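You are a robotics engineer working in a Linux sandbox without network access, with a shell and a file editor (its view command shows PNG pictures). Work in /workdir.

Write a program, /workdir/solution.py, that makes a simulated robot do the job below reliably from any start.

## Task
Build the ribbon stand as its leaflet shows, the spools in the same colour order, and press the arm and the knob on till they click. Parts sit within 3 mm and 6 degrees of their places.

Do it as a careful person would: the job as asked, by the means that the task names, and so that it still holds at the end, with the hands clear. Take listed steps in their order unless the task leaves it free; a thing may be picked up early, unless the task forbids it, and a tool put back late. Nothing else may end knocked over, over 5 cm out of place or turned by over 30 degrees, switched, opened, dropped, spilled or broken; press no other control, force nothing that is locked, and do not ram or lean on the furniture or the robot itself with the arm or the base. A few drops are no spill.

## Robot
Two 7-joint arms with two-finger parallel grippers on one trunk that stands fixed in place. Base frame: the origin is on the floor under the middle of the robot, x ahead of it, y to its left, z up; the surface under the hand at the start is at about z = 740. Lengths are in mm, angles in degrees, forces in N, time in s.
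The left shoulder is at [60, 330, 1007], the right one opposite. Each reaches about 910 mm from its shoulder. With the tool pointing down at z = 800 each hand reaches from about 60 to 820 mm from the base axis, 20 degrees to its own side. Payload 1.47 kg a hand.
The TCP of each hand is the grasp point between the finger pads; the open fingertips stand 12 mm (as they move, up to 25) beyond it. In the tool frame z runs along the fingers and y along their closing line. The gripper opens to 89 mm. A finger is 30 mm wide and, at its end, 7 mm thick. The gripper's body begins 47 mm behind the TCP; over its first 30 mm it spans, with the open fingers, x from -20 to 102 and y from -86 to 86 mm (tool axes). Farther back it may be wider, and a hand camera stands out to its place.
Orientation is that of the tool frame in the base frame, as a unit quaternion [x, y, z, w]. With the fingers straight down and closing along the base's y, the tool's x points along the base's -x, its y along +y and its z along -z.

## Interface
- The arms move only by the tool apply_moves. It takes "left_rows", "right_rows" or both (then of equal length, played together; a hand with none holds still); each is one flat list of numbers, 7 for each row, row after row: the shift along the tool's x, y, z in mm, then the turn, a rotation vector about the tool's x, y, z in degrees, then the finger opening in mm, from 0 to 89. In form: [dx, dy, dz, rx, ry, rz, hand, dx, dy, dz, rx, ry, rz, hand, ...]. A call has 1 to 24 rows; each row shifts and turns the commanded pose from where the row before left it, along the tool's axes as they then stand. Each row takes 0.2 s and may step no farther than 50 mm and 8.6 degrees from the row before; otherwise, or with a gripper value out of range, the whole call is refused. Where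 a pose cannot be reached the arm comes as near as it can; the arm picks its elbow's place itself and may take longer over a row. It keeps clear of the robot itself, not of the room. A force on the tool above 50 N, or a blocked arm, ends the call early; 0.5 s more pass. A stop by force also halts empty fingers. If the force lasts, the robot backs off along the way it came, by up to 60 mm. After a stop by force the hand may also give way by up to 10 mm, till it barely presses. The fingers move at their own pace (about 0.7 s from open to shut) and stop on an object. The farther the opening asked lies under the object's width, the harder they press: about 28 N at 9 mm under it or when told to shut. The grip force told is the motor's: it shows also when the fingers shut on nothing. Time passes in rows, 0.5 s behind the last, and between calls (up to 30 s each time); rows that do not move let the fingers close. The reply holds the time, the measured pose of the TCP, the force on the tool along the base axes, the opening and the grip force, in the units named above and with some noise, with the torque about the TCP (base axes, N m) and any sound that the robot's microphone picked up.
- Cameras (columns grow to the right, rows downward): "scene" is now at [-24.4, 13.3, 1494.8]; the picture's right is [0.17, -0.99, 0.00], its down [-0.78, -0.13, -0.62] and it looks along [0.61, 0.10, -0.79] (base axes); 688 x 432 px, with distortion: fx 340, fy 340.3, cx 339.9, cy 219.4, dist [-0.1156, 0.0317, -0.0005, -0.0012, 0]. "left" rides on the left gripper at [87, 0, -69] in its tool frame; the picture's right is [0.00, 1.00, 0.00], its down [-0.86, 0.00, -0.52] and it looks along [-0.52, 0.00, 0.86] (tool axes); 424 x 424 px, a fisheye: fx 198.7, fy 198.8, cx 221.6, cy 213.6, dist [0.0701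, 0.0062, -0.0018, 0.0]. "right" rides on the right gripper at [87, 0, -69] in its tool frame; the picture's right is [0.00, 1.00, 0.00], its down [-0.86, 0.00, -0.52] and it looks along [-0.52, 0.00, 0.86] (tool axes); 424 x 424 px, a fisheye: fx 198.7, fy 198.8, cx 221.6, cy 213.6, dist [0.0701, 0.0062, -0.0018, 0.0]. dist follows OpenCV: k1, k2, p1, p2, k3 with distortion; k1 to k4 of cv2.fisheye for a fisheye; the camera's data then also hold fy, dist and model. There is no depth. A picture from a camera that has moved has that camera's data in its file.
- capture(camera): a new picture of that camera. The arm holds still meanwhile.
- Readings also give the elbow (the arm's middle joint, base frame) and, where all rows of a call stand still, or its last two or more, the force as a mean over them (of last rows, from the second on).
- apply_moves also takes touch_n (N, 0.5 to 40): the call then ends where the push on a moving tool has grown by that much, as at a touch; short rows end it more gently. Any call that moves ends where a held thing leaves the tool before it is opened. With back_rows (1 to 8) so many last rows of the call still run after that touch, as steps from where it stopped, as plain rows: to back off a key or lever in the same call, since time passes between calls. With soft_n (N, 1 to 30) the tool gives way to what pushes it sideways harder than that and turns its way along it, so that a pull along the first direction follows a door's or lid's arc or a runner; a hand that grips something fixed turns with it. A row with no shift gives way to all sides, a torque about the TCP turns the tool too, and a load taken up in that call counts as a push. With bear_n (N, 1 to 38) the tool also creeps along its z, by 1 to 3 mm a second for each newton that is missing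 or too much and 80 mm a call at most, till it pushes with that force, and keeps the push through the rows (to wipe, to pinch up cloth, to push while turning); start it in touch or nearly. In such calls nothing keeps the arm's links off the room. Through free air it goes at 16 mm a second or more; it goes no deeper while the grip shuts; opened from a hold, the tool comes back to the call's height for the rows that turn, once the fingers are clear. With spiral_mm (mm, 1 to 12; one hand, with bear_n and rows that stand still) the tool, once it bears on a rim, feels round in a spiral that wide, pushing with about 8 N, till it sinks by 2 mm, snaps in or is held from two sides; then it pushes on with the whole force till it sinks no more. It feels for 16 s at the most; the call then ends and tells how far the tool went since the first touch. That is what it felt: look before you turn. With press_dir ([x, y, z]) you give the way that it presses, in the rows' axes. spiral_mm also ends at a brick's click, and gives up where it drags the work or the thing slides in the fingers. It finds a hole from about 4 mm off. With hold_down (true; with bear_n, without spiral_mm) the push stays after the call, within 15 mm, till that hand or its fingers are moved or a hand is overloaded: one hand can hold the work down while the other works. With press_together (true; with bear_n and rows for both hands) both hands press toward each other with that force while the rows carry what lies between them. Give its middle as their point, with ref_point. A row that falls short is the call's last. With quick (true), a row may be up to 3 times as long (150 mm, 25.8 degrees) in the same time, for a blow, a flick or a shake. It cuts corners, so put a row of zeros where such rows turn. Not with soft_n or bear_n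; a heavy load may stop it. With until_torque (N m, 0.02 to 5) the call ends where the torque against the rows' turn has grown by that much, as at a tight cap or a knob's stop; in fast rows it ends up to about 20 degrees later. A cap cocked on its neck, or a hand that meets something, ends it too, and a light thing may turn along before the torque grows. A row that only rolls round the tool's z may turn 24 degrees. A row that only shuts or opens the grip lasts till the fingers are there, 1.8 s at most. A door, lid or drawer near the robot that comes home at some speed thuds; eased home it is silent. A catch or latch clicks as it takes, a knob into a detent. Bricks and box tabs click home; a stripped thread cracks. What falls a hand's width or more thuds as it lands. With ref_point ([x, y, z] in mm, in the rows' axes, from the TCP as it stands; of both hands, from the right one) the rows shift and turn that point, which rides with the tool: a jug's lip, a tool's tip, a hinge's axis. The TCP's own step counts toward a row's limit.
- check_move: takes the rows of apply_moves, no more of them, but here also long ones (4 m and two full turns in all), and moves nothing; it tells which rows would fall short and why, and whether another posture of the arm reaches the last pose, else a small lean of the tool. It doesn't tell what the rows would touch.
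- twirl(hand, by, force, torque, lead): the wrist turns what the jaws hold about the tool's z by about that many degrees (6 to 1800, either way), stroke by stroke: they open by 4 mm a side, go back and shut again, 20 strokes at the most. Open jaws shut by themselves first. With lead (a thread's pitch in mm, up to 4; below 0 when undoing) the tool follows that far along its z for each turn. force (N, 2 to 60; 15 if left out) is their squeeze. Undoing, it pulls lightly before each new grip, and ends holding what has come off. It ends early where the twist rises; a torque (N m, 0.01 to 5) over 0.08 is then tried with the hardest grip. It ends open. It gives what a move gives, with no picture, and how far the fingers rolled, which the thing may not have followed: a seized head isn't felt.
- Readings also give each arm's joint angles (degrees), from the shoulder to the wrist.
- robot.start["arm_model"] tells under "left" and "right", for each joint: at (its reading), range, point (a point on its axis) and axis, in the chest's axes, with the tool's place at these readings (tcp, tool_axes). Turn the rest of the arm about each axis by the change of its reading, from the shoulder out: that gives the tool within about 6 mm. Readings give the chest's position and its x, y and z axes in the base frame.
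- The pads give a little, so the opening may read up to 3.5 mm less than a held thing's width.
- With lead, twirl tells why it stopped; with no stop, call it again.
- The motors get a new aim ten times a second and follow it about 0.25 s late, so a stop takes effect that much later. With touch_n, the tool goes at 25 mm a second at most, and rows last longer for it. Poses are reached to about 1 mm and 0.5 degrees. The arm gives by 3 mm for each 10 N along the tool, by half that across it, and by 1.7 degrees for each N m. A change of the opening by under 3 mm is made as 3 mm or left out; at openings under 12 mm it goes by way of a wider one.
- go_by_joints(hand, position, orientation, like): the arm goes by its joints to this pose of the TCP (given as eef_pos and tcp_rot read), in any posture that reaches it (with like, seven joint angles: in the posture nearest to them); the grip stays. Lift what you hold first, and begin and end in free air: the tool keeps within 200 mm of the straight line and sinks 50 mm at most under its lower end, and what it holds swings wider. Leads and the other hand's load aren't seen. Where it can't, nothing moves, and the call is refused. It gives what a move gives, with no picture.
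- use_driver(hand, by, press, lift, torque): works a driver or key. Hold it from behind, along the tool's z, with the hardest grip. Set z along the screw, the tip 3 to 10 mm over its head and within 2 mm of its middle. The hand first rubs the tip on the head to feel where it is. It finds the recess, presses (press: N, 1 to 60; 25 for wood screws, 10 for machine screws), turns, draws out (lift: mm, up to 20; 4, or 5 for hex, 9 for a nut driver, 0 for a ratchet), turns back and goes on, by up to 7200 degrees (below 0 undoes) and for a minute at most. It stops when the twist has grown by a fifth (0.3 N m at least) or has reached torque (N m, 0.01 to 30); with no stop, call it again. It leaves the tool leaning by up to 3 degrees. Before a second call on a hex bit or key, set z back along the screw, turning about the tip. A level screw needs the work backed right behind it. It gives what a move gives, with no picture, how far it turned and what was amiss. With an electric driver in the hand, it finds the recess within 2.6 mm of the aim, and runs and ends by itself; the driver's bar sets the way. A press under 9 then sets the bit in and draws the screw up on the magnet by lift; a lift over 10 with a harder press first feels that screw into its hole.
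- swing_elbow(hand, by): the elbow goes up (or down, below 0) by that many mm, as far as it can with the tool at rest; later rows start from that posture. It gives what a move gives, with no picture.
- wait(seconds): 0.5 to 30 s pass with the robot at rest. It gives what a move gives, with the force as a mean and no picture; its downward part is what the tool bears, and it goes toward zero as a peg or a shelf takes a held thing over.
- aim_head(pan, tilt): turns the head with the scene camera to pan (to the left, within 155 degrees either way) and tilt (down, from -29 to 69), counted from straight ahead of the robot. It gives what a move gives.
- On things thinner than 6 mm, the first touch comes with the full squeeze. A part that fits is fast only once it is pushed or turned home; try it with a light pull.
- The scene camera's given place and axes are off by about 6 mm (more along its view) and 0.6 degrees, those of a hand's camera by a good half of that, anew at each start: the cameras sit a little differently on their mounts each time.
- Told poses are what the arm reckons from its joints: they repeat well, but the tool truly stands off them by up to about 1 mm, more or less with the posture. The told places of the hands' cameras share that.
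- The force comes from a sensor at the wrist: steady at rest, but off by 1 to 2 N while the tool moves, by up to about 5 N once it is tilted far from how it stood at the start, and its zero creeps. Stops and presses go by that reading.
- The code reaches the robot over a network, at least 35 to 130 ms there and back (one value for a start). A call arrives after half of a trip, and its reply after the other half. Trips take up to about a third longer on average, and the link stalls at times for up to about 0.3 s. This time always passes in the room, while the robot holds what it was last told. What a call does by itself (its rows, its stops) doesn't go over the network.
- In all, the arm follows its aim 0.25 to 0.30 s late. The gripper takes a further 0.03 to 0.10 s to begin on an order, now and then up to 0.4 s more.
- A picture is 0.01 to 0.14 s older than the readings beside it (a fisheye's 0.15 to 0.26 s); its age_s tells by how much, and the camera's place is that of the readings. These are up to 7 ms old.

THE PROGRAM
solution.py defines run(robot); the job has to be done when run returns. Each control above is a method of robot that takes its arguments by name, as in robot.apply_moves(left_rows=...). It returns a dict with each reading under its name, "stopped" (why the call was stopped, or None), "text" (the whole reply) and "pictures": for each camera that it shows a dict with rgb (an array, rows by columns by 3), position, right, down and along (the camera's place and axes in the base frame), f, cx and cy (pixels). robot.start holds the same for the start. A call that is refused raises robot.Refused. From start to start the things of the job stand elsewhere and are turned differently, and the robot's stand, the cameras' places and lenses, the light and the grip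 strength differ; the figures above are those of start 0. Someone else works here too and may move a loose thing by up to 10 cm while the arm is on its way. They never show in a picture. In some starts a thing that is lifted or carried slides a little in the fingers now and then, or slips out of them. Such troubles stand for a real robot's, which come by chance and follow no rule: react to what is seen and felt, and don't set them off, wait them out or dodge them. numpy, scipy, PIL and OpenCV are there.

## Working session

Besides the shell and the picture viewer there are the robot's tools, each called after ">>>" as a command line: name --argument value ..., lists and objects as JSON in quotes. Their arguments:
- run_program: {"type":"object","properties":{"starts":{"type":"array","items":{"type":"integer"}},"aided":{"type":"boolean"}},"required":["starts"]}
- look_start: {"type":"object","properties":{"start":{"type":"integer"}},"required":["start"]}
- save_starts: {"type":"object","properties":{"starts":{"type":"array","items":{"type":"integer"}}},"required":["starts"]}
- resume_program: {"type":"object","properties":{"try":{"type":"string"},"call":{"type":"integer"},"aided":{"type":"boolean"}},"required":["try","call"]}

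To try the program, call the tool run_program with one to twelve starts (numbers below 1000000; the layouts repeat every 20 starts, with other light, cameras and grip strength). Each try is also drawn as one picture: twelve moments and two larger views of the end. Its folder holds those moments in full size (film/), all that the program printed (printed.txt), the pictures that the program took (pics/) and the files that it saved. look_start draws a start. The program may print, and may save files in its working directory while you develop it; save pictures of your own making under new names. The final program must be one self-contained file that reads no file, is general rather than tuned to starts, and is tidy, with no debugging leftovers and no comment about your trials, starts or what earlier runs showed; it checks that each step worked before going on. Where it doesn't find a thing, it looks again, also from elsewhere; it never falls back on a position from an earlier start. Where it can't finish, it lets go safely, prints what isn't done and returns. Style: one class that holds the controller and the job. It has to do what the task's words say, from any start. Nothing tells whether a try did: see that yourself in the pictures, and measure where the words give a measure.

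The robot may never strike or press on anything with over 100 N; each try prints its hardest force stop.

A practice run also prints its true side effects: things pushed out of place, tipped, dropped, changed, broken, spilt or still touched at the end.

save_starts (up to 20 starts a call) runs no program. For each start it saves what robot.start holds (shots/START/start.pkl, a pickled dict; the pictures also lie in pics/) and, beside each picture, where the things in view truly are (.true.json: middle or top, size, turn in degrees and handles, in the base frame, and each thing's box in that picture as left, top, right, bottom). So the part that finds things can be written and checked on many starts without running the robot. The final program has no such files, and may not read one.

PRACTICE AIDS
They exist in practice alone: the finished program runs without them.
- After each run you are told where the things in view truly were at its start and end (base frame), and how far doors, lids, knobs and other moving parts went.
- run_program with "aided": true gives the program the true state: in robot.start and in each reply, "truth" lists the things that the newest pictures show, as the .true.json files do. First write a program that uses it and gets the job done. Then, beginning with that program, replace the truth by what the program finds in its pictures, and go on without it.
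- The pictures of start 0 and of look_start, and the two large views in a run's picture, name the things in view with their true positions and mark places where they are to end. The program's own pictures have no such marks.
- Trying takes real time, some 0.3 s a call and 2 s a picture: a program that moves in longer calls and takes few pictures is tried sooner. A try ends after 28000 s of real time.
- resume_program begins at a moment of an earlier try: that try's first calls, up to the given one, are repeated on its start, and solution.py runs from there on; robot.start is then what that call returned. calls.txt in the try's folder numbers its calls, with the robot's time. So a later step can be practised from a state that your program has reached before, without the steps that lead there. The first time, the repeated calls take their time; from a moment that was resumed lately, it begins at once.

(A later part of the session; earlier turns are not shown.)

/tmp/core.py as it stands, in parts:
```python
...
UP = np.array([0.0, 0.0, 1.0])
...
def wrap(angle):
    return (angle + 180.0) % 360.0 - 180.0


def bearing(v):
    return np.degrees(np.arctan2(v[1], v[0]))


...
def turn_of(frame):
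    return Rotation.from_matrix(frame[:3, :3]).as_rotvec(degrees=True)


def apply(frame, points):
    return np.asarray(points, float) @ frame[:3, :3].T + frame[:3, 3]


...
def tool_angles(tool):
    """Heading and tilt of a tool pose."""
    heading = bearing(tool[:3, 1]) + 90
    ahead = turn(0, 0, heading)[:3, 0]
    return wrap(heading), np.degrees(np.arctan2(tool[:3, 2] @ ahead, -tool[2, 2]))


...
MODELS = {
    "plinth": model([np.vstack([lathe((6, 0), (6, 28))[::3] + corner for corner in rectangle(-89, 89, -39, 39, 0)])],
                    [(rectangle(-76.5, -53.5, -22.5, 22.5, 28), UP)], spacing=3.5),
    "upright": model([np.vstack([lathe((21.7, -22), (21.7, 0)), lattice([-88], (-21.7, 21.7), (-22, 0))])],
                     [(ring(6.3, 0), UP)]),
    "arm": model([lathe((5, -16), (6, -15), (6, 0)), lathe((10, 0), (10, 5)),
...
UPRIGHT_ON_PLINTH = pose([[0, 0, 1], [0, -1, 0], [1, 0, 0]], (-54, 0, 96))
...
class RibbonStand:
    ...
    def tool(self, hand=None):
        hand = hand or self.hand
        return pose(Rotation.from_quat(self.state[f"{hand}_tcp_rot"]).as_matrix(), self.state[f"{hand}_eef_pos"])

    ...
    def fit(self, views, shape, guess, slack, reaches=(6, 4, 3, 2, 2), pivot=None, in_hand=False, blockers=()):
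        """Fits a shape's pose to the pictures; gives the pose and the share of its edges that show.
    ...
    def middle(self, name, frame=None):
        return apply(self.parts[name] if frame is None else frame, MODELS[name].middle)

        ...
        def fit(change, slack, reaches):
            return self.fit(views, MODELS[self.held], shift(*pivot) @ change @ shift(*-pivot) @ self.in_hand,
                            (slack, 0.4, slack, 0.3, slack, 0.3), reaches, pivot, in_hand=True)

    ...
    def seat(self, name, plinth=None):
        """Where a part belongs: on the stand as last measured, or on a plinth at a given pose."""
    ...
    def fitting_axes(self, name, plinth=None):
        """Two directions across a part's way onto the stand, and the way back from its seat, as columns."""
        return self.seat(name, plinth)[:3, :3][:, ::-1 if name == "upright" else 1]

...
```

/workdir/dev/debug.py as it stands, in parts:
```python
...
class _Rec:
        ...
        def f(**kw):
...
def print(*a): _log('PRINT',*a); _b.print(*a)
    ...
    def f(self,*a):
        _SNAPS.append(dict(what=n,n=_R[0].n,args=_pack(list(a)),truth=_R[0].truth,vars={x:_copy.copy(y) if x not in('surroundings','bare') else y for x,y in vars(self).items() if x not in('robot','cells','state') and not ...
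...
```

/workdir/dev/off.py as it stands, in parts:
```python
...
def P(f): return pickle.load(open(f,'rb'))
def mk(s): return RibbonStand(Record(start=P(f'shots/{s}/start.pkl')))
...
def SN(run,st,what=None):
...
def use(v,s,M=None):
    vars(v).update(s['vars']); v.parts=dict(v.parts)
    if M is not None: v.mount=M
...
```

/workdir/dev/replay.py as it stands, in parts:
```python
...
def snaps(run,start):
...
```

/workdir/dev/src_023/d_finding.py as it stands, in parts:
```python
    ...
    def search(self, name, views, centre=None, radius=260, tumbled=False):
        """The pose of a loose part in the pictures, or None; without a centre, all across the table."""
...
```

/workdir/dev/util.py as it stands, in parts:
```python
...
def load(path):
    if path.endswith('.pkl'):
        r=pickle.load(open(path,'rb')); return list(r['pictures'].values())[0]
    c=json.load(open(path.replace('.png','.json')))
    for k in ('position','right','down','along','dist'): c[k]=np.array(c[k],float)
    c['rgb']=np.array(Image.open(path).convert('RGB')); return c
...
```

```bash
cd /workdir && cat > dev/t27.py <<'E'
from off import *
import sys
runs=[(27,s) for s in (9,10,13,14,15,16,17,18,19)]+[(30,s) for s in (0,6,22,23,24,25,27,31,32)]
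if sys.argv[1:]: runs=[tuple(map(int,a.split('_'))) for a in sys.argv[1:]]
for run,st in runs:
    v=mk(st%20); S=[x for x in P(f'runs/{run:03d}_start{st}/snaps.pkl') if x['what']=='measure_stand' and x['vars']['held']=='upright']
    calls=P(f'runs/{run:03d}_start{st}/rec.pkl')[1]
    for s in S:
        use(v,s); v.parts=dict(s['after']); r=calls[s['n']-1][2]; v.state=calls[s['n']-2][2]
        tu=[t for t in r['truth'] if 'upright' in t['name']][0]; tp=[t for c in calls[:s['n']] if isinstance(c[2],dict) for t in c[2].get('truth') or [] if 'plinth' in t['name']][-1]
        if st==9: print(tu,tp)
        U=v.tool()@v.in_hand; A=v.fitting_axes('upright')
        print(run,st,np.round(tool_angles(v.tool())),'up',((v.middle('upright',U)-tu['centre'])@A).round(1),'pl',((v.middle('plinth')-tp['centre'])@A).round(1),'tilt',(np.degrees(U[:3,0]@A)[:2]).round(1),tu['tilt'],'yaw',round(wrap(bearing(v.parts['plinth'][:3,0])-tp['yaw']),1) if 'yaw' in tp else '')
E
python3 dev/t27.py 2>&1 | cut -c1-600 | head -40
```

```text
{'name': 'ribbon stand upright', 'centre': [603.0, -13.0, 851.0], 'size': [110.0, 44.0, 22.0], 'yaw': 63.0, 'tilt': 90, 'foot_top_z': [796.0, 907.0]} {'name': 'ribbon stand plinth', 'centre': [602.0, 51.0, 754.0], 'size': [190.0, 90.0, 28.0], 'yaw': 90.0, 'tilt': 0, 'foot_top_z': [740.0, 768.0]}
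27 9 [-90.  67.] up [-0.8 -1.1 -1. ] pl [ 0.  -0.5  0. ] tilt [-0.3 -0.1] 90 yaw -0.1
27 10 [ 90. -45.] up [-1.7  0.2 -0.4] pl [-0.8  0.6 -0.2] tilt [0.1 0. ] 90 yaw -0.1
27 13 [-100.   75.] up [-1.2 -0.  -0.4] pl [-1.6  0.4  0. ] tilt [-0.2  0.1] 90 yaw -0.2
27 14 [-100.   75.] up [-0.1  0.1 -0.8] pl [-0.1  0.4  0.1] tilt [-0.1  0.3] 90 yaw -0.0
27 15 [ 80. -25.] up [-1.7 -1.1 -0.4] pl [-1.6 -0.3 -0.2] tilt [ 0.5 -0. ] 91 yaw 0.2
27 16 [-100.   75.] up [-0.8  0.1 -1.7] pl [ 0.9 -0.3 -0.1] tilt [-0.3  0. ] 90 yaw -0.2
27 17 [-90.  75.] up [ 0.1 -0.3 -1.1] pl [ 0.5  0.7 -0.1] tilt [-0.2  0.4] 90 yaw 0.0
27 18 [ 90. -45.] up [-1.1 -0.7 -0.2] pl [-1.2  0.2 -0.2] tilt [1.1 0.1] 91 yaw 0.2
27 19 [-100.   68.] up [-0.6 -0.7 -2. ] pl [-0.4  0.1 -0. ] tilt [-0.1  0.1] 90 yaw 0.0
30 0 [-100.   75.] up [-0.8 -1.1 -2.2] pl [-0.4 -1.4 -0.1] tilt [-0.1 -0.3] 90 yaw -0.2
30 0 [-100.   75.] up [-2.  -1.4 -2.3] pl [-0.4 -1.2 -0.2] tilt [-1.5  0.2] 88 yaw -0.3
30 0 [-101.   76.] up [-1.3 -1.6 -1.1] pl [-0.7 -1.4 -0.1] tilt [0.5 0.1] 90 yaw -0.2
30 6 [-99.  68.] up [-0.6  0.2 -0.7] pl [ 0.  -0.2 -0.1] tilt [-0.2 -0. ] 90 yaw -0.0
30 22 [-90.  75.] up [-2.1 -0.8 -2.1] pl [-0.8 -0.5 -0.1] tilt [ 3.1 -0.1] 93 yaw -0.2
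30 22 [-90.  72.] up [-1.4 -0.5 -1.7] pl [-1.  -0.7 -0.1] tilt [-1.9  0.2] 88 yaw -0.2
30 22 [-90.  74.] up [-1.1 -0.5 -1.3] pl [ 0.1 -0.4 -0.1] tilt [-1.3  0.2] 89 yaw -0.1
30 23 [-91.  68.] up [ 0.1  0.4 -1.2] pl [-0.4  1.  -0. ] tilt [-0.3  0.1] 90 yaw -0.1
30 24 [-100.   75.] up [-1.6 -0.4 -2.1] pl [-0.4 -0.7 -0.1] tilt [6.8 0.1] 97 yaw 0.0
30 25 [-90.  68.] up [-1.6  0.  -2. ] pl [-0.4 -0.3 -0. ] tilt [ 3.7 -0.2] 94 yaw -0.1
30 27 [-90.  68.] up [-0.7  0.6 -1.3] pl [-0.5  0.1 -0.1] tilt [0.2 0.2] 90 yaw 0.1
30 31 [-90.  75.] up [-0.6 -0.4 -1.6] pl [-0.3  0.  -0. ] tilt [-0.1  0.4] 90 yaw 0.0
30 32 [-100.   75.] up [-0.1  0.1 -1. ] pl [-0.1 -0.1  0. ] tilt [-0.1 -0. ] 90 yaw -0.1
```

```bash
cd /workdir && dev/C 31 43 88 99 | cut -c1-150; echo; dev/C 31 43 112 124 | cut -c1-150; echo; dev/C 31 43 250 259 | cut -c1-150; echo; dev/C 31 43 596 607 | cut -c1-150; echo; dev/C 31 43 624 641 | cut -c1-150
```

```text
88 apply 1 113.0 [544.5,64.9,878.7] F [0.0,-0.8,-1.7] M [-0.09,0.01,0.01] w 44.0  
89 apply 1 114.2 [544.7,64.6,863.4] F [-0.1,-0.7,-1.5] M [-0.07,-0.01,0.03] w 44.0  
90 apply 1 114.9 [544.3,64.6,860.8] F [0.2,-0.3,-1.6] M [-0.11,0.02,-0.01] w 44.0  
91 wait 1 116.0 [544.3,64.6,861.1] F [0.0,-0.4,-1.7] M [-0.12,0.01,0.02] w 44.0  
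92 apply 2 117.0 [543.9,65.6,859.7] F [0.1,-0.2,-1.8] M [-0.13,0.01,0.0] w 44.0  
93 apply 2 118.0 [544.1,65.5,857.1] F [-0.1,-0.6,-1.9] M [-0.12,0.01,0.03] w 44.0  
94 apply 2 118.9 [543.9,65.2,856.3] F [-1.1,0.0,1.2] M [-0.11,0.01,0.05] w 44.0  
95 apply 2 119.9 [544.0,65.1,856.3] F [-2.3,0.8,5.9] M [-0.08,0.09,0.06] w 44.0  
96 apply 2 120.9 [544.0,64.7,856.2] F [-2.5,0.5,7.5] M [-0.12,0.07,0.06] w 44.0  
97 apply 2 121.9 [544.1,63.5,855.8] F [-2.0,-0.2,10.8] M [-0.19,0.19,0.01] w 44.0  
98 apply 2 123.1 [544.2,63.0,855.5] F [-1.6,-1.1,14.3] M [-0.25,0.25,0.0] w 44.0  
99 apply 7 125.0 [542.9,64.8,881.0] F [0.0,-0.3,-1.6] M [-0.11,0.01,0.01] w 44.0  

112 apply 1 138.3 [544.2,62.5,878.5] F [-0.3,-0.7,-1.9] M [-0.12,-0.01,0.06] w 44.0  
113 apply 1 139.1 [544.4,62.8,877.3] F [-0.2,-0.7,-2.0] M [-0.12,0.0,0.04] w 44.0  
114 apply 1 140.2 [544.3,63.2,863.0] F [0.0,-0.6,-1.7] M [-0.1,0.0,0.03] w 44.0  
115 apply 1 141.0 [544.5,63.2,860.2] F [0.0,-0.7,-1.9] M [-0.11,0.01,0.01] w 44.0  
116 wait 1 142.1 [544.4,63.2,860.2] F [0.3,-0.8,-2.0] M [-0.13,0.02,-0.02] w 44.0  
117 apply 2 143.1 [544.5,63.4,858.8] F [0.1,-0.6,-1.6] M [-0.08,0.01,0.0] w 44.0  
118 apply 2 144.1 [544.1,63.3,856.4] F [0.0,-0.7,-1.7] M [-0.09,0.01,0.02] w 44.0  
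119 apply 2 145.0 [544.6,63.3,854.2] F [-0.2,-0.4,-0.8] M [-0.14,0.0,0.03] w 44.0  
120 apply 2 146.0 [544.6,63.3,854.2] F [-1.0,-0.1,1.5] M [-0.14,0.01,0.05] w 44.0  
121 apply 2 147.0 [544.6,63.3,854.2] F [-2.2,0.9,6.0] M [-0.1,0.06,0.04] w 44.0  
122 apply 2 148.0 [544.5,63.4,854.1] F [-2.0,0.2,9.5] M [-0.13,0.05,0.04] w 44.0  
123 apply 2 149.0 [544.5,63.4,854.0] F [-3.2,1.5,13.7] M [-0.21,0.11,0.01] w 44.0  
124 apply 7 150.9 [542.7,64.2,880.2] F [-0.1,-0.5,-1.9] M [-0.13,0.0,0.02] w 44.0  

250 apply 1 277.5 [542.3,64.8,881.9] F [0.2,-0.5,-1.9] M [-0.14,0.02,-0.02] w 44.0  
251 apply 1 278.3 [542.3,64.6,878.7] F [0.1,-0.7,-1.9] M [-0.13,0.02,-0.01] w 44.0  
252 wait 1 279.3 [542.3,64.7,878.8] F [0.2,-0.5,-1.8] M [-0.12,0.02,-0.02] w 44.0  
253 apply 2 280.3 [542.5,64.6,877.3] F [0.1,-0.8,-2.1] M [-0.15,0.01,0.0] w 44.0  
254 apply 2 281.3 [542.3,64.5,875.0] F [0.1,-0.6,-1.9] M [-0.14,0.01,0.0] w 44.0  
255 apply 2 282.3 [542.3,64.7,874.2] F [-0.7,0.6,1.6] M [-0.15,0.07,0.01] w 44.0  
256 apply 2 283.3 [542.5,64.8,874.1] F [-1.5,1.3,5.3] M [-0.15,0.16,0.01] w 44.0  
257 apply 2 284.3 [542.6,64.6,874.1] F [-2.6,2.0,9.4] M [-0.22,0.26,0.02] w 44.0  
258 apply 2 285.2 [542.7,65.0,873.9] F [-1.1,2.1,12.8] M [-0.29,0.3,-0.02] w 44.0  
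259 apply 7 287.2 [541.5,65.2,898.6] F [0.3,-0.4,-2.1] M [-0.18,0.02,-0.03] w 44.0  

596 apply 1 744.1 [543.8,65.9,878.5] F [-0.1,-0.5,-1.8] M [-0.11,0.0,0.03] w 44.0  
597 apply 1 744.9 [544.0,66.2,878.7] F [0.0,-0.8,-1.7] M [-0.09,0.0,0.02] w 44.0  
598 apply 1 746.1 [542.6,66.6,863.8] F [-0.1,-0.5,-1.5] M [-0.06,0.0,0.03] w 44.0  
599 apply 1 746.9 [542.8,66.7,860.6] F [0.0,-0.7,-1.5] M [-0.05,0.0,0.02] w 44.0  
600 wait 1 747.9 [542.8,66.6,860.8] F [0.1,-0.7,-1.6] M [-0.06,0.01,0.01] w 44.0  
601 apply 2 748.9 [543.0,66.8,858.2] F [-0.1,-0.7,-1.4] M [-0.05,0.0,0.02] w 44.0  
602 apply 2 749.9 [542.9,66.8,857.3] F [0.0,-0.7,-1.5] M [-0.05,0.0,0.02] w 44.0  
603 apply 2 750.9 [542.7,66.6,856.2] F [-0.4,-0.2,1.7] M [-0.07,0.08,0.01] w 44.0  
604 apply 2 751.8 [542.7,66.5,856.2] F [-1.6,0.9,6.2] M [0.0,0.12,0.04] w 44.0  
605 apply 2 752.8 [542.7,65.5,856.0] F [-1.7,0.4,9.5] M [-0.06,0.14,0.04] w 44.0  
606 apply 2 753.8 [542.8,65.5,855.9] F [-0.6,-0.5,13.1] M [-0.18,0.22,0.02] w 44.0  
607 apply 7 755.8 [543.1,67.0,880.6] F [0.2,-0.6,-2.0] M [-0.12,0.01,0.0] w 44.0  

624 apply 1 772.6 [542.4,64.2,877.9] F [0.2,-0.9,-2.0] M [-0.11,0.02,-0.03] w 44.0  
625 apply 1 773.8 [542.8,64.5,863.1] F [0.0,-0.6,-1.7] M [-0.09,0.0,0.01] w 44.0  
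626 apply 1 774.5 [543.2,64.6,860.3] F [0.1,-0.5,-1.9] M [-0.12,0.0,-0.01] w 44.0  
627 wait 1 775.6 [543.1,64.5,860.3] F [0.1,-0.5,-1.8] M [-0.11,0.0,0.0] w 44.0  
628 apply 2 776.6 [542.8,64.4,858.9] F [-0.1,-0.5,-1.7] M [-0.1,-0.01,0.03] w 44.0  
629 apply 2 777.5 [542.9,64.3,856.4] F [-0.1,-0.6,-1.6] M [-0.07,0.0,0.02] w 44.0  
630 apply 2 778.5 [542.6,64.5,853.8] F [0.0,-0.7,-1.5] M [-0.06,-0.01,0.02] w 44.0  
631 apply 2 779.5 [542.6,64.4,852.5] F [0.0,-0.7,-1.5] M [-0.05,0.0,0.01] w 44.0  
632 apply 2 780.5 [542.6,64.3,850.5] F [-0.2,-0.6,-1.6] M [-0.08,-0.01,0.03] w 44.0  
633 wait 1 781.5 [542.5,64.3,850.5] F [-0.2,-0.6,-1.5] M [-0.07,-0.02,0.04] w 44.0  
634 apply 2 782.5 [542.6,64.6,849.3] F [-0.3,-0.4,-1.5] M [-0.06,-0.03,0.06] w 44.0  
635 apply 2 783.5 [542.9,63.6,846.9] F [0.1,0.2,-2.1] M [-0.02,-0.01,-0.02] w 44.0  
636 apply 2 784.5 [543.0,63.6,845.4] F [-0.3,-0.6,-1.8] M [-0.09,-0.02,0.04] w 44.0  
637 apply 2 785.5 [543.1,63.5,842.5] F [-0.2,-0.6,-1.7] M [-0.09,-0.02,0.03] w 44.0  
638 apply 2 786.5 [543.2,63.4,841.2] F [-0.1,-0.6,-1.7] M [-0.09,-0.01,0.02] w 44.0  
639 apply 2 787.5 [543.0,63.8,838.8] F [-0.1,-0.6,-1.9] M [-0.12,-0.01,0.02] w 44.0  
640 apply 2 788.4 [543.0,63.7,837.1] F [-0.2,-0.7,-1.9] M [-0.1,-0.01,0.03] w 44.0  
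641 apply 1 789.4 [543.1,63.7,837.1] F [-0.1,-0.7,-1.2] M [-0.12,-0.01,0.02] w 56.3  
```

```bash
cd /workdir && cat > dev/t28.py <<'E'
import glob,re,pickle,sys,numpy as np
for d in sorted(sum((glob.glob(f'runs/{int(r):03d}_*') for r in sys.argv[2:]),[])):
    calls=pickle.load(open(d+'/rec.pkl','rb'))[1]; cur=None; out=[]
    for l in open(d+'/log.txt'):
        m=re.search(r'== build (\w+)',l)
        if m: cur=m.group(1)
        m=re.search(r'^ *(\d+) +feed (True|False) (\[.*?\]) (\S+)',l)
        if m and re.match(sys.argv[1],cur):
            n=int(m.group(1)); k=n-1
            while calls[k][0]!='wait': k-=1
            F=np.array([c[2]['left_ft_force'] for c in calls[k:n]]); 
            out.append(m.group(2)[0]+f'{np.linalg.norm(F-F[0],axis=1).max():.0f}')
    print(d[5:],' '.join(out))
E
python3 dev/t28.py upright 27 30 31; echo; python3 dev/t28.py 'arm|knob' 30 31; echo;  python3 dev/t28.py 'red|yel|gre|blu|pur' 31
```

```text
027_start10 T3 T3
027_start13 T0 T0
027_start14 T1 T1
027_start15 T7 T0
027_start16 T6 T1
027_start17 T2 T1
027_start18 T4 T1
027_start19 T0 T1
027_start9 T3 T1
030_start0 F15 F13 T1 T1
030_start22 F15 F15 T1 T1
030_start23 T5 T1
030_start24 T2 T0
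030_start25 T7 T1
030_start27 T1 T1
030_start31 T8 T0
030_start32 T2 T0
030_start6 T1 T0
031_start41 T3 T0
031_start42 T2 T1
031_start43 F16 F16 F15 F14 F13 F17 F15 F16 F15 T0 T1
031_start46 T1 T1
031_start47 T2 T1
031_start48 T1 T3
031_start49 T1 T1
031_start50 T2 F15
031_start53 T7 T1
031_start54 T3 T1

030_start0 T3 T3
030_start22 T3 T1
030_start23 T2 T3
030_start24 T2 T1
030_start25 T1 T1
030_start27 T1 T1
030_start31 T2 T3
030_start32 T1 T1
030_start6 T1 T2
031_start41 T1 T1
031_start42 T1 T2
031_start43 T0 T2
031_start46 T1 T1
031_start47 T1 T2
031_start48 T2 T3
031_start49 T3 T3
031_start50 T1 T0
031_start53 T3 T1
031_start54 T2 T2

031_start41 T1 T0 T0 T0 T0
031_start42 T0 T1 T1 T1 T1
031_start43 T0 T1 T1 T1 T1
031_start46 T1 T1 T1 T1 T1
031_start47 T1 T1 T1 T1 T1
031_start48 T2 T0 T1 T2 T1
031_start49 T1 T1 T0 T0 T1
031_start50 T0 T0 T0 T0 T0
031_start53 T0 T0 T0 T0 T0
031_start54 T1 T1 T1 T1 T1
```

```bash
cd /workdir && cat > dev/t29.py <<'E'
from off import *
import sys,re
for a in sys.argv[1:]:
    run,st=map(int,a.split('_')); d=f'runs/{run:03d}_start{st}/'
    v=mk(st%20); S=[x for x in P(d+'snaps.pkl') if x['what']=='measure_stand' and x['vars']['held']=='upright']
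    calls=P(d+'rec.pkl')[1]; feeds=[(int(m.group(1)),m.group(2)[0]) for l in open(d+'log.txt') for m in [re.search(r'^ *(\d+) +feed (True|False)',l)] if m]
    for s in S:
        use(v,s); v.parts=dict(s['after']); n,res=[f for f in feeds if f[0]>s['n']][0]; k=n-1
        while calls[k][0]!='wait': k-=1
        F0=np.array(calls[k][2]['left_ft_force']); k0=k
        while k<n-1 and norm(np.array(calls[k+1][2]['left_ft_force'])-F0)<1.2: k+=1
        def rel(k):
            v.state=calls[k][2]; U=inv(v.seat('upright'))@v.tool()@v.in_hand
            return (apply(U,(-88,0,-11))-(-88,0,-11))[::-1].round(1),turn_of(U)[::-1].round(1)
        print(a,res,'start',rel(k0)[0],'touch',*rel(k),'end',rel(n-1)[0],v.parts['plinth'][:2,3].round(1))
E
python3 dev/t29.py 31_43 30_0 30_22 31_41 31_42 31_46 31_47 31_48 31_49 31_50 31_53 31_54 2>&1 | cut -c1-200 | head -40
```

```text
31_43 F start [-0.8  0.2 24.6] touch [ 0.2 -0.2 20.6] [-0.  -0.2 -0. ] end [-3.1  0.1 19.2] [545.3 110.9]
31_43 F start [-1.8 -0.5 24.4] touch [-1.6 -0.7 20.6] [ 0.2 -0.1 -0.1] end [-2.3 -0.  18.4] [545.5 110.7]
31_43 F start [-0.4  0.5 24. ] touch [ 0.2 -0.  20.3] [-0.1 -0.2  0.1] end [-3.   0.4 19.4] [544.5 111.9]
31_43 F start [ 1.1  0.1 23.5] touch [ 2.  -0.2 21.2] [-0.  -0.  -0.3] end [-1.1  0.4 20.9] [544.  111.8]
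31_43 F start [-0.5  1.3 24.2] touch [ 0.6  0.9 21.9] [0.1 0.2 0. ] end [-2.7  1.1 20.5] [543.9 111.8]
31_43 F start [ 0.1 -1.6 24.4] touch [ 0.  -1.7 20.7] [ 0. -0. -0.] end [-1.4  0.5 19.8] [544.  111.6]
31_43 F start [-2.8 -0.2 24.3] touch [-3.  -0.1 20.5] [-0.   0.1 -0.1] end [-3.6  0.  19.7] [544.  111.6]
31_43 F start [ 2.5  0.1 23.9] touch [ 2.5 -0.2 20.1] [ 0.2 -0.1 -0.1] end [-1.3 -0.7 19.6] [544.1 111.8]
31_43 F start [ 0.4 -0.  24.1] touch [ 0.6  0.1 20.6] [-0.2  0.1  0.3] end [-1.5 -0.3 19.3] [544.4 111.6]
31_43 T start [-1.4  0.4 24. ] touch [-1.7 -0.1 14.2] [-0.2  0.  -0. ] end [-1.7 -0.1 14.2] [544.3 111.1]
30_0 F start [ 0.3 -0.6 24.3] touch [-0.5  0.5 18.4] [-0.1  0.   0. ] end [-2.5  1.7 18.2] [603.5 -26.2]
30_0 F start [-0.2 -0.2 24.4] touch [-0.5 -0.3 19.4] [ 0.1 -0.1 -0.4] end [-2.1 -0.  18.5] [603.7 -26.2]
30_0 T start [-1.9  0.2 24.1] touch [-1.6  0.3 14.2] [-0.3 -0.3  0.4] end [-1.6  0.3 14.2] [603.5 -26.4]
30_22 F start [ 0.4  0.4 24.4] touch [ 0.2  0.  20. ] [ 0.   0.  -0.1] end [-2.3  0.8 18.2] [638.5  74.2]
30_22 F start [ 0.2 -0.1 23.8] touch [ 0.2 -0.3 19. ] [-0.   0.2 -0. ] end [-1.9 -0.1 18.5] [638.3  74. ]
30_22 T start [-1.4  0.  24.1] touch [-2.  -0.4 14.8] [-0.1  0.1  0. ] end [-2.  -0.4 14.8] [638.6  74.1]
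31_41 T start [-0.3 -0.2 23.8] touch [ 0.1  0.9 20.3] [-0.2 -0.   0.3] end [ 0.2  0.2 13.3] [524.3  72.3]
31_42 T start [-0.1 -0.9 24.2] touch [ 0.5  0.2 19.5] [-0.1  0.4  0.3] end [ 0.3  0.4 13.3] [638.1  73.5]
31_46 T start [-0.3  0.1 23.9] touch [-0.  -0.2 13.6] [0.3 0.1 0.1] end [-0.  -0.2 13.6] [585.9 -21.2]
31_47 T start [-0.3 -0.2 24.4] touch [-0.4 -0.1 20.6] [-0.  -0.1 -0. ] end [-0.2 -0.2 14.4] [548.6  21.7]
31_48 T start [-0.1 -0.2 24.3] touch [ 0.5  0.2 13.6] [-0.1  0.   0. ] end [ 0.5  0.2 13.6] [607.8 -65.1]
31_49 T start [-0.3  0.3 23.7] touch [-0.4  0.4 12.9] [-0.1 -0.1  0.2] end [-0.4  0.4 12.9] [602.1  48.7]
31_50 T start [-0.3  0.5 23.9] touch [-0.3  0.5 23.9] [-0.  -0.1  0.1] end [-0.   0.1 13.5] [611.1  60. ]
31_53 T start [-0.1 -0.2 24.1] touch [ 0.5  0.7 19.8] [-0.2 -0.   0. ] end [-0.3 -0.3 13.7] [579.1 -16.7]
31_54 T start [ 0.1 -0.5 24.1] touch [-0.6 -0.4 20.3] [-0.1 -0.2  0.1] end [-0.7 -0.7 13.1] [594.7 -36.5]
```

```bash
cd /workdir && cat > dev/t30.py <<'E'
from off import *
import sys,re
runs=[(27,s) for s in (9,10,13,14,15,16,17,18,19)]+[(30,s) for s in (0,6,22,23,24,25,27,31,32)]+[(31,s) for s in (41,42,43,46,47,48,49,50,53,54)]
D=[]
for run,st in runs:
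    d=f'runs/{run:03d}_start{st}/'; v=mk(st%20)
    S=SN(run,st,['measure_stand']); s=[x for x in S if x['vars']['held']=='upright'][-1]
    calls=P(d+'rec.pkl')[1]; feeds=[int(m.group(1)) for l in open(d+'log.txt') for m in [re.search(r'^ *(\d+) +feed (True|False)',l)] if m]
    n1,n2=[f for f in feeds if f>s['n']][:2]; tools=[]
    for k in range(n1-1,n1+4): v.state=calls[k][2]; tools.append(v.tool('left'))
    D.append((run,st,s,tools,calls[n1][2]))
pickle.dump(D,open('/tmp/up.pkl','wb'))
E
python3 dev/t30.py; cat > dev/t31.py <<'E'
from off import *
E=[]
for run,st,s,tools,state in P('/tmp/up.pkl'):
    v=mk(st%20); use(v,s); v.state=state; W=s['views']
    v.in_hand=v.fit(W[-1:],MODELS['upright'],v.in_hand,(.7,.4,.7,.3,.7,.3),(3,2,2),UP*15,in_hand=True)[0] if run<31 else v.in_hand
    def rel(pl): return np.mean([(apply(inv(pl@UPRIGHT_ON_PLINTH)@t@v.in_hand,(-88,0,-11))-(-88,0,-11))[:0:-1] for t in tools],0)
    p0=s['after']['plinth']; out=[rel(p0)]; zs=[]
    for views,z in ((W[:1],.15),(W[1:],.15),(W[:1],3),(W[1:],3),(W,3)):
        p=v.fit(views,MODELS['plinth'],p0,(3,3,z,.01,.01,2),(5,3,2,2))[0]; out.append(rel(p)); zs.append(p[2,3]-740)
    E.append(out); print(run,st,round(tool_angles(tools[0])[1]),np.array(out)[:,0].round(1),np.array(out)[:,1].round(1),np.round(zs[2:],1))
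E=np.array(E); print(E.mean(0).T.round(2),E.std(0).T.round(2),sep='\n')
E
python3 dev/t31.py 2>&1 | cut -c1-200 | head -40
```

```text
27 9 68 [ 0.1 -0.   0.2 -0.2  0.2  0.1] [-0.1 -0.1 -0.1 -0.1 -0.1 -0.1] [0.3 0.3 0.1]
27 10 -45 [ 0.1 -0.   0.3 -0.7  0.7 -0. ] [-0.1  0.  -0.1 -0.7 -0.1 -0.1] [-1.2 -0.6 -0.5]
27 13 76 [-0.9 -1.   0.2 -1.2 -0.1 -1. ] [-0.1 -0.1  0.2 -0.1  0.1 -0.1] [0.4 1.1 0.2]
27 14 75 [-0.5 -0.5 -0.5 -1.1 -0.5 -1. ] [ 0.2  0.2 -0.7  0.2 -0.8  0.2] [0.8 0.6 0.8]
27 15 -25 [ 0.4  0.8 -0.1 -0.9  0.1  0.3] [-0.8 -0.6 -0.8 -1.5 -0.8 -0.8] [-2.2 -0.6 -1. ]
27 16 75 [-0.1 -0.3  0.  -0.1 -0.1  0. ] [-0.2 -0.3 -0.2 -0.3 -0.3 -0.3] [-0.3  0.4 -0.3]
27 17 75 [-0.2 -0.7  0.1 -0.7  0.2 -0. ] [-0.1 -0.1  0.9 -0.1  0.9 -0.1] [-0.1 -0.8 -0.6]
27 18 -44 [ 0.4  0.3  0.6 -0.6  0.9  0.4] [-0.2  0.2 -0.3 -0.3 -0.3 -0.3] [-1.2 -0.6 -0.6]
27 19 68 [-0.3 -0.4 -0.2 -0.7 -0.3 -0.3] [-0.7 -0.7 -0.5 -0.7 -0.5 -0.7] [0.4 0.4 0.1]
30 0 76 [-1.7 -2.  -1.6 -2.1 -1.7 -1.7] [0.3 0.2 0.2 0.2 0.  0.2] [ 0.   0.5 -0.3]
30 6 68 [-0.7 -1.2 -0.5 -1.2 -0.5 -0.6] [-0.  -0.1  0.2 -0.1 -0.  -0.1] [-0.1  0.1 -0.4]
30 22 75 [-1.4 -1.6 -1.2 -1.9 -1.4 -1.4] [-0.3 -0.3  0.5 -0.3  0.4 -0.3] [ 0.2  0.5 -0. ]
30 23 68 [-0.1 -0.5  0.4 -0.9  0.3 -0.1] [-0.  -0.   0.4 -0.   0.4 -0. ] [0.5 0.4 0.1]
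30 24 69 [0.3 0.2 0.4 0.1 0.4 0.4] [-0.3 -0.4 -0.1 -0.4 -0.  -0.3] [-0.   0.2 -0.3]
30 25 64 [ 0.6  0.1  0.9 -0.   0.9  0.8] [-0.5 -0.5 -0.3 -0.5 -0.3 -0.5] [ 0.2  0.1 -0.5]
30 27 68 [0.7 0.8 0.5 0.2 0.5 0.4] [-0.4 -0.4  0.6 -0.4  0.6 -0.4] [0.6 0.1 0.5]
30 31 75 [0.1 0.1 0.2 0.  0.1 0.1] [-0.5 -0.5 -0.6 -0.5 -0.6 -0.5] [0.1 0.5 0. ]
30 32 75 [ 0.6  0.1  1.  -0.1  0.9  0.4] [-0.2 -0.3  0.2 -0.2 -0.2 -0.2] [0.5 0.4 0.2]
31 41 75 [ 0.1 -0.1  0.4 -0.6  0.2 -0.1] [0.4 0.4 0.  0.5 0.1 0.4] [0.6 0.6 0.3]
31 42 75 [ 0.3 -0.1  0.8 -0.2  0.8  0.5] [0.4 0.3 1.4 0.3 1.5 0.4] [ 0.2 -0.1 -0.3]
31 43 69 [-1.8 -2.   1.  -2.3  1.  -1.9] [ 0.   0.   0.4 -0.   0.4  0. ] [0.3 0.3 0.1]
31 46 -45 [-0.2  1.  -0.1 -0.4  0.4  0.4] [-0.2  0.  -0.2 -0.8 -0.2 -0.2] [-2.  -1.  -1.1]
31 47 -45 [-0.1  0.1 -0.3 -0.4  0.2 -0.1] [-0.  -0.5  0.2 -0.8  0.2  0.1] [-0.8 -0.8 -0.5]
31 48 -44 [ 0.2  0.   0.5 -1.3  1.   0.3] [0.3 1.  0.2 0.  0.2 0.2] [-1.6 -0.7 -0.6]
31 49 75 [-0.5 -0.4 -0.6 -0.8 -0.7 -0.7] [0.2 0.2 0.7 0.1 0.6 0.2] [0.5 0.6 0.5]
31 50 -40 [-0.2  1.  -0.4 -0.1 -0.1  0.4] [ 0.   0.2  0.1 -0.3  0.1 -0.1] [-1.5 -0.7 -1.1]
31 53 68 [-0.4 -0.3 -0.4 -0.6 -0.5 -0.5] [0.  0.  0.4 0.  0.4 0. ] [0.4 0.4 0.3]
31 54 75 [-0.4 -1.   0.  -1.   0.1  0. ] [-0.5 -0.6  0.4 -0.6  0.4 -0.5] [-0.2 -0.4 -0.9]
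[[-0.2  -0.27  0.06 -0.7   0.1  -0.17]
 [-0.13 -0.09  0.11 -0.26  0.07 -0.13]]
[[0.63 0.77 0.61 0.64 0.66 0.68]
 [0.29 0.37 0.48 0.41 0.49 0.3 ]]
```

```bash
cd /workdir && dev/L 31 49 | sed -n '/build knob/,$p' | grep -v "unbrace\|go_home\|travel r" | cut -c1-175 | head -120
```

```text
 623 == build knob t 719.10
 631 travel l [507.5,144.7,840.1]/[30,49] [18,12,19,136,-83,48,134] 0.07
 633 relocate knob moved 0.33 sup 0.86 
 643 picked knob (30,49,0) 1.44 w 26.00 sup 0.69 0.65 [-16.68,0.07,26.53] 
 646 PRINT Trouble: the knob slipped out of the fingers.
 646 withdraw t 744.00
 648 ! apply_moves stopped in row 1 (left hand): the held thing left the tool; the commanded pose is now the measured one None [543.6,231.7,804.9] 0.00
 667 travel l [440,370,1030]/[0,25] [29,-44,-31,147,-29,49,16] 0.08
 668 look_around 1 t 775.10
 671 travel l [440,370,1030]/[0,25] [29,-44,-31,147,-29,49,16] 0.01
 677 travel l [440,170,1030]/[0,25] [37,-30,-8,142,-22,48,41] 0.01
 686 travel l [420,0,1030]/[0,25] [41,-10,8,124,-22,52,61] 0.02
 688 recover knob . t 791.30
 696 travel l [585.6,199.2,857.8]/[80,35] [32,28,-6,101,-34,66,125] 0.08
 704 travel l [605.9,278.1,874.3]/[60,-5] [1,22,3,104,4,57,62] 0.02
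 714 travel l [610.7,342,845.1]/[-100,45] [-42,43,34,91,19,71,-122] 0.08
 716 recovered [596.83,262.04,752.93] [1,0,0] cpu 7.20
 726 travel l [514.5,204.1,820.9]/[37,55] [29,14,4,138,-89,51,145] 0.08
 728 relocate knob moved 3.02 sup 0.59 
 728 hole 0.00 [-0.93,-0.37,0] 
 728 found plinth rest upright arm red yellow green blue knob
 728 == build purple t 858.10
 733 travel l [586.2,96.6,916.2]/[20,5] [18,20,8,100,-8,56,49] 0.07
 735 stand sup 0.63 moved [-0.45,-0.2,-0.14] lean 1.97 
 735 inspect purple short -0.71 sup [0.65] allow 2.49 
 735 == build knob t 865.40
 735 move_part knob . t 865.40
 740 travel l [585.7,257.4,840.6]/[22,45] [18,13,-8,132,-101,21,127] 0.06
 742 relocate knob moved 3.40 sup 0.76 
 755 picked knob (180,45,-9) 6.54 w 26.00 sup 0.68 0.60 [5.67,0.29,30.39] 
 755 set_down [626.6,250.3,774.5]/[100,-45] [629.7,232.9,739.9]/[-80,180] t 888.20
 761 travel l [626.6,250.3,788.5]/[100,-45] [-35,41,34,108,38,41,62] 0.12
 771 travel l [603.6,232.9,870.5]/[0,15] [-20,16,32,121,-21,32,26] 0.07
 773 relocate knob moved 4.31 sup 0.64 
 773 hole 0.00 [0,-0,1] 
 783 travel l [630.2,238.8,840.1]/[-70,49] [-65,57,68,118,-7,25,-78] 0.08
 785 relocate knob moved 1.02 sup 0.89 
 795 picked knob (-70,49,0) 0.69 w 25.20 sup 0.79 0.66 [-16.32,0.2,27.31] 
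 800 ! apply_moves stopped in row 7 (left hand): the held thing left the tool; the commanded pose is now the measured one None [620,230.6,804] 0.00
 800 PRINT Trouble: the knob slipped out of the fingers.
 800 withdraw t 940.10
 813 travel l [440,370,1030]/[0,25] [6,-39,-12,149,-7,45,-1] 0.07
 814 look_around 2 t 957.80
 817 travel l [500,330,1045]/[0,25] [8,-26,-7,138,-5,43,4] 0.01
 823 travel l [500,130,1045]/[0,25] [12,-16,15,128,-10,45,33] 0.01
 832 travel l [480,-40,1045]/[0,25] [18,3,30,107,-24,55,59] 0.02
 839 travel l [460,60,1045]/[-60,10] [14,-7,17,114,8,64,-31] 0.07
 845 travel l [460,290,1045]/[-60,10] [4,-20,-3,125,8,69,-61] 0.02
 847 recover knob . t 986.90
 855 travel l [592.8,227.9,858.9]/[80,35] [-4,31,33,101,-53,74,132] 0.09
 863 travel l [613.2,306.8,875.4]/[60,-5] [-39,31,48,101,-21,60,75] 0.02
 874 travel l [618,370.7,846.2]/[-100,45] [-59,59,58,86,-6,73,-108] 0.08
 876 recovered [602.83,290.68,749.94] [0,-0,-1] cpu 13.48
 885 travel l [576.8,290.7,870.5]/[0,15] [-9,8,14,130,-7,27,10] 0.06
 887 relocate knob moved 0.36 sup 0.88 
 887 hole 0.77 [0,0,-1] 
 887 found plinth rest upright arm red yellow green blue knob
 887 == build purple t 1067.30
 891 travel l [586.2,96.6,916]/[20,5] [10,21,17,100,-11,57,52] 0.01
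 893 stand sup 0.64 moved [-0.48,-0.15,0.05] lean 1.97 
 893 inspect purple short -0.73 sup [0.65] allow 2.98 
 893 == build knob t 1072.80
 893 move_part knob . t 1072.80
 899 travel l [607.1,305.2,840.9]/[75,-20] [-10,28,6,101,18,59,60] 0.06
 901 relocate knob moved 0.61 sup 0.77 
 911 picked knob (75,-20,9) 22.72 w 24.80 sup 0.72 0.67 [-11.59,0.29,15.4] 
 911 set_down [599.7,340.3,768.6]/[-80,70] [601.6,329.5,752.9]/[-80,90] t 1095.30
 922 travel l [599.7,340.3,782.6]/[-80,70] [-51,53,33,101,46,64,-137] 0.12
 931 travel l [588.6,404.4,773.1]/[-80,65] [-53,53,30,97,40,68,-136] 0.06
 933 relocate knob moved 5.09 sup 0.84 
 933 hole 0.74 [0.17,-0.99,-0] 
 933 move_part knob . t 1121.10
 941 travel l [610.6,307.2,840.9]/[-80,-20] [6,28,4,100,-24,61,-57] 0.07
 943 relocate knob moved 1.99 sup 0.89 
 954 picked knob (0,-20,9) 3.69 w 26.00 sup 0.85 0.72 [-17,0.18,25.32] 
 954 set_down [635,338.8,768.6]/[-80,70] [638.1,321.1,739.9]/[-80,180] t 1146.20
 962 travel l [635,338.8,782.6]/[-80,70] [-55,62,42,93,35,61,-129] 0.15
 975 travel l [612.1,321.1,870.5]/[0,15] [8,14,-7,122,3,29,-1] 0.08
 977 relocate knob moved 1.97 sup 0.62 
 977 hole 0.00 [0,0,1] 
 983 travel l [639.7,313.4,840.1]/[90,49] [36,44,-25,89,-32,69,122] 0.07
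 985 relocate knob moved 1.02 sup 0.85 
 995 picked knob (90,49,0) 0.88 w 25.60 sup 0.65 0.62 [-16.19,0.03,26.51] 
 999 ! apply_moves stopped in row 4 (left hand): the held thing left the tool; the commanded pose is now the measured one None [601.8,241,825.3] 0.00
 999 PRINT Trouble: the knob slipped out of the fingers.
 999 withdraw t 1196.60
1011 travel l [440,370,1030]/[0,25] [26,-43,-28,148,-26,49,14] 0.07
1012 look_around 3 t 1214.00
1016 travel l [560,370,1060]/[0,25] [36,-18,-38,125,-14,45,5] 0.01
1022 travel l [560,170,1060]/[0,25] [40,-9,-19,119,-16,47,30] 0.01
1029 travel l [540,0,1060]/[0,25] [47,5,-8,103,-18,54,48] 0.02
1037 travel l [520,100,1060]/[-60,10] [37,0,-13,104,6,68,-38] 0.07
1043 travel l [520,330,1060]/[-60,10] [31,-9,-33,112,4,71,-63] 0.01
1045 recover knob . t 1245.00
1054 travel l [648.9,221.5,857.8]/[80,35] [40,39,-24,88,-22,64,112] 0.09
1060 travel l [669.3,300.4,874.3]/[60,-5] [6,34,-7,85,9,64,56] 0.01
1069 travel l [652.9,365.2,845.1]/[-85,45] [-41,44,30,89,26,64,-116] 0.08
1071 recovered [659.43,284.38,752.93] [1,-0,-0] cpu 13.45
1080 travel l [590.4,241.1,786]/[32,55] [37,26,-17,128,-102,37,149] 0.08
1082 relocate knob moved 3.17 sup 0.56 
1082 hole 0.00 [-0.85,-0.53,-0] 
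1082 found plinth rest upright arm red yellow green blue knob
1082 == build purple t 1321.80
1089 travel l [586,96.7,916]/[20,5] [37,20,-14,101,1,56,44] 0.07
1091 stand sup 0.65 moved [-0.22,-0.29,0.21] lean 1.88 
1091 inspect purple short -0.77 sup [0.65] allow 3.50 
1091 == build knob t 1331.20
1091 move_part knob . t 1331.20
1102 travel l [650.3,278.2,840.9]/[-148,-20] [8,24,0,113,-26,31,-120] 0.08
1104 relocate knob moved 4.42 sup 0.88 
1117 picked knob (0,-20,9) 4.60 w 26.00 sup 0.76 0.66 [-16.34,0.27,25.16] 
1117 set_down [659.1,273.5,768.6]/[-80,70] [662.2,255.8,739.9]/[-80,180] t 1362.20
1125 travel l [659.1,273.5,782.6]/[-80,70] [-37,56,28,92,54,63,-135] 0.13
1137 travel l [636.2,255.8,870.5]/[0,15] [18,19,-10,115,2,32,7] 0.08
1139 relocate knob moved 1.96 sup 0.63 
1139 hole 0.00 [0,-0,1] 
1147 travel l [659.4,262.3,840.1]/[-60,49] [-29,31,28,112,62,34,-118] 0.07
1149 relocate knob moved 1.46 sup 0.88 
1159 picked knob (-60,49,0) 0.73 w 25.60 sup 0.73 0.57 [-16.39,0.2,27.29] 
1168 travel l [601.6,190.7,887.4]/[90,-43] [24,26,-28,106,61,70,55] 0.14
```

```bash
cd /workdir && for s in 41 42 43 46 47 48 49 50 53 54; do echo -n "$s: "; python3 - runs/031_start$s <<'E'
import sys,re,numpy as np
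cur=None; out=[]
for l in open(sys.argv[1]+'/log.txt'):
    m=re.search(r'picked (\w+)',l)
    if m: cur=m.group(1)
    m=re.search(r'  held (\[.*?\]) (\[.*?\])',l)
    if m:
        a,b=np.linalg.norm(eval(m.group(1))),np.linalg.norm(eval(m.group(2)))
        if a>0.8 or b>1: out.append(f'{cur}:{a:.1f}/{b:.0f}')
    if 'slipped' in l: out.append(cur+':OUT')
print(' '.join(out))
E
done; dev/C 31 49 640 649 | cut -c1-160;  dev/C 31 49 793 801 | cut -c1-160; dev/C 31 49 993 1000 | cut -c1-160
```

```text
41: 
42: 
43: upright:0.5/2 upright:18.9/0 upright:0.6/1 upright:0.1/1 upright:0.1/2 upright:OUT upright:0.3/1 purple:OUT knob:4.0/1
46: green:1.0/0 blue:OUT
47: plinth:OUT plinth:OUT blue:OUT knob:0.8/0
48: upright:0.5/1
49: knob:OUT knob:OUT knob:OUT
50: upright:1.7/5
53: 
54: 
640 wait 1 738.2 [507.4,144.4,770.0] F [0.2,0.6,-0.3] M [-0.04,-0.02,-0.04] w 26.0  
641 wait 1 739.3 [507.4,144.4,770.0] F [0.1,0.8,-0.6] M [-0.06,-0.05,-0.07] w 26.0  
642 pic 693
643 apply 3 740.6 [507.5,144.4,784.3] F [0.0,0.7,-0.8] M [-0.04,-0.07,-0.08] w 26.0  
644 apply 2 741.6 [507.0,144.3,804.5] F [-0.2,0.4,-0.5] M [-0.02,-0.07,-0.05] w 26.0  
646 apply 8 744.0 [543.6,231.6,804.9] F [0.1,0.3,-0.7] M [0.01,-0.03,-0.01] w 16.4  
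647 wait 1 745.1 [543.6,231.7,804.9] F [0.1,0.1,-0.5] M [0.03,-0.02,0.0] w 0.0  
648 apply 1 745.5 [543.6,231.7,804.9] F [-0.1,0.2,-0.5] M [0.0,-0.04,-0.03] w 0.0 R [-1.0,-0.7,0.4] stopped in row 1 (left hand): the held thing left the tool; 
649 apply 1 749.0 [543.6,231.7,804.9] F [-0.1,0.3,-0.5] M [0.0,-0.04,-0.03] w 0.0 R [-0.9,0.2,0.3]  
793 wait 1 931.2 [628.8,238.5,770.2] F [-0.4,0.3,-1.0] M [-0.12,-0.07,0.02] w 25.2  
794 pic 849
795 apply 3 932.5 [628.7,238.9,784.4] F [-0.3,0.4,-1.3] M [-0.16,-0.07,0.0] w 25.2  
796 apply 2 933.5 [628.3,238.8,804.0] F [-0.3,0.5,-1.0] M [-0.15,-0.05,-0.02] w 25.2  
798 swing 1 935.6 [629.5,239.0,804.2] F [-0.6,0.8,-1.0] M [-0.18,-0.11,0.02] w 25.2  
799 apply 8 937.8 [629.1,238.6,804.1] F [-0.4,0.5,-0.3] M [-0.08,-0.08,-0.02] w 25.2  
800 apply 7 940.1 [620.0,230.6,804.0] F [-0.2,0.4,-0.6] M [-0.06,-0.03,-0.03] w 0.0 stopped in row 7 (left hand): the held thing left the tool; the comman 
801 wait 1 941.2 [620.0,230.5,803.9] F [-0.4,0.4,-0.4] M [-0.06,-0.06,-0.03] w 0.0  
993 wait 1 1190.5 [638.8,312.7,769.6] F [0.6,0.9,-0.4] M [-0.06,0.06,0.05] w 25.6  
994 pic 1054
995 apply 3 1191.8 [638.8,312.6,783.7] F [0.6,0.8,-0.5] M [-0.04,0.06,0.04] w 25.6  
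996 apply 2 1192.8 [638.7,312.9,803.9] F [0.5,0.8,-0.8] M [0.0,0.07,0.03] w 25.6  
998 apply 8 1195.3 [603.8,263.0,802.8] F [0.3,1.1,-0.6] M [-0.1,0.04,0.0] w 25.6  
999 apply 7 1196.6 [601.8,241.0,825.3] F [0.2,0.3,-0.1] M [-0.06,0.04,-0.01] w 0.0 stopped in row 4 (left hand): the held thing left the tool; the comman 
1000 wait 1 1197.7 [601.8,241.0,825.3] F [0.0,0.8,-0.3] M [-0.1,0.02,-0.02] w 0.0  
```

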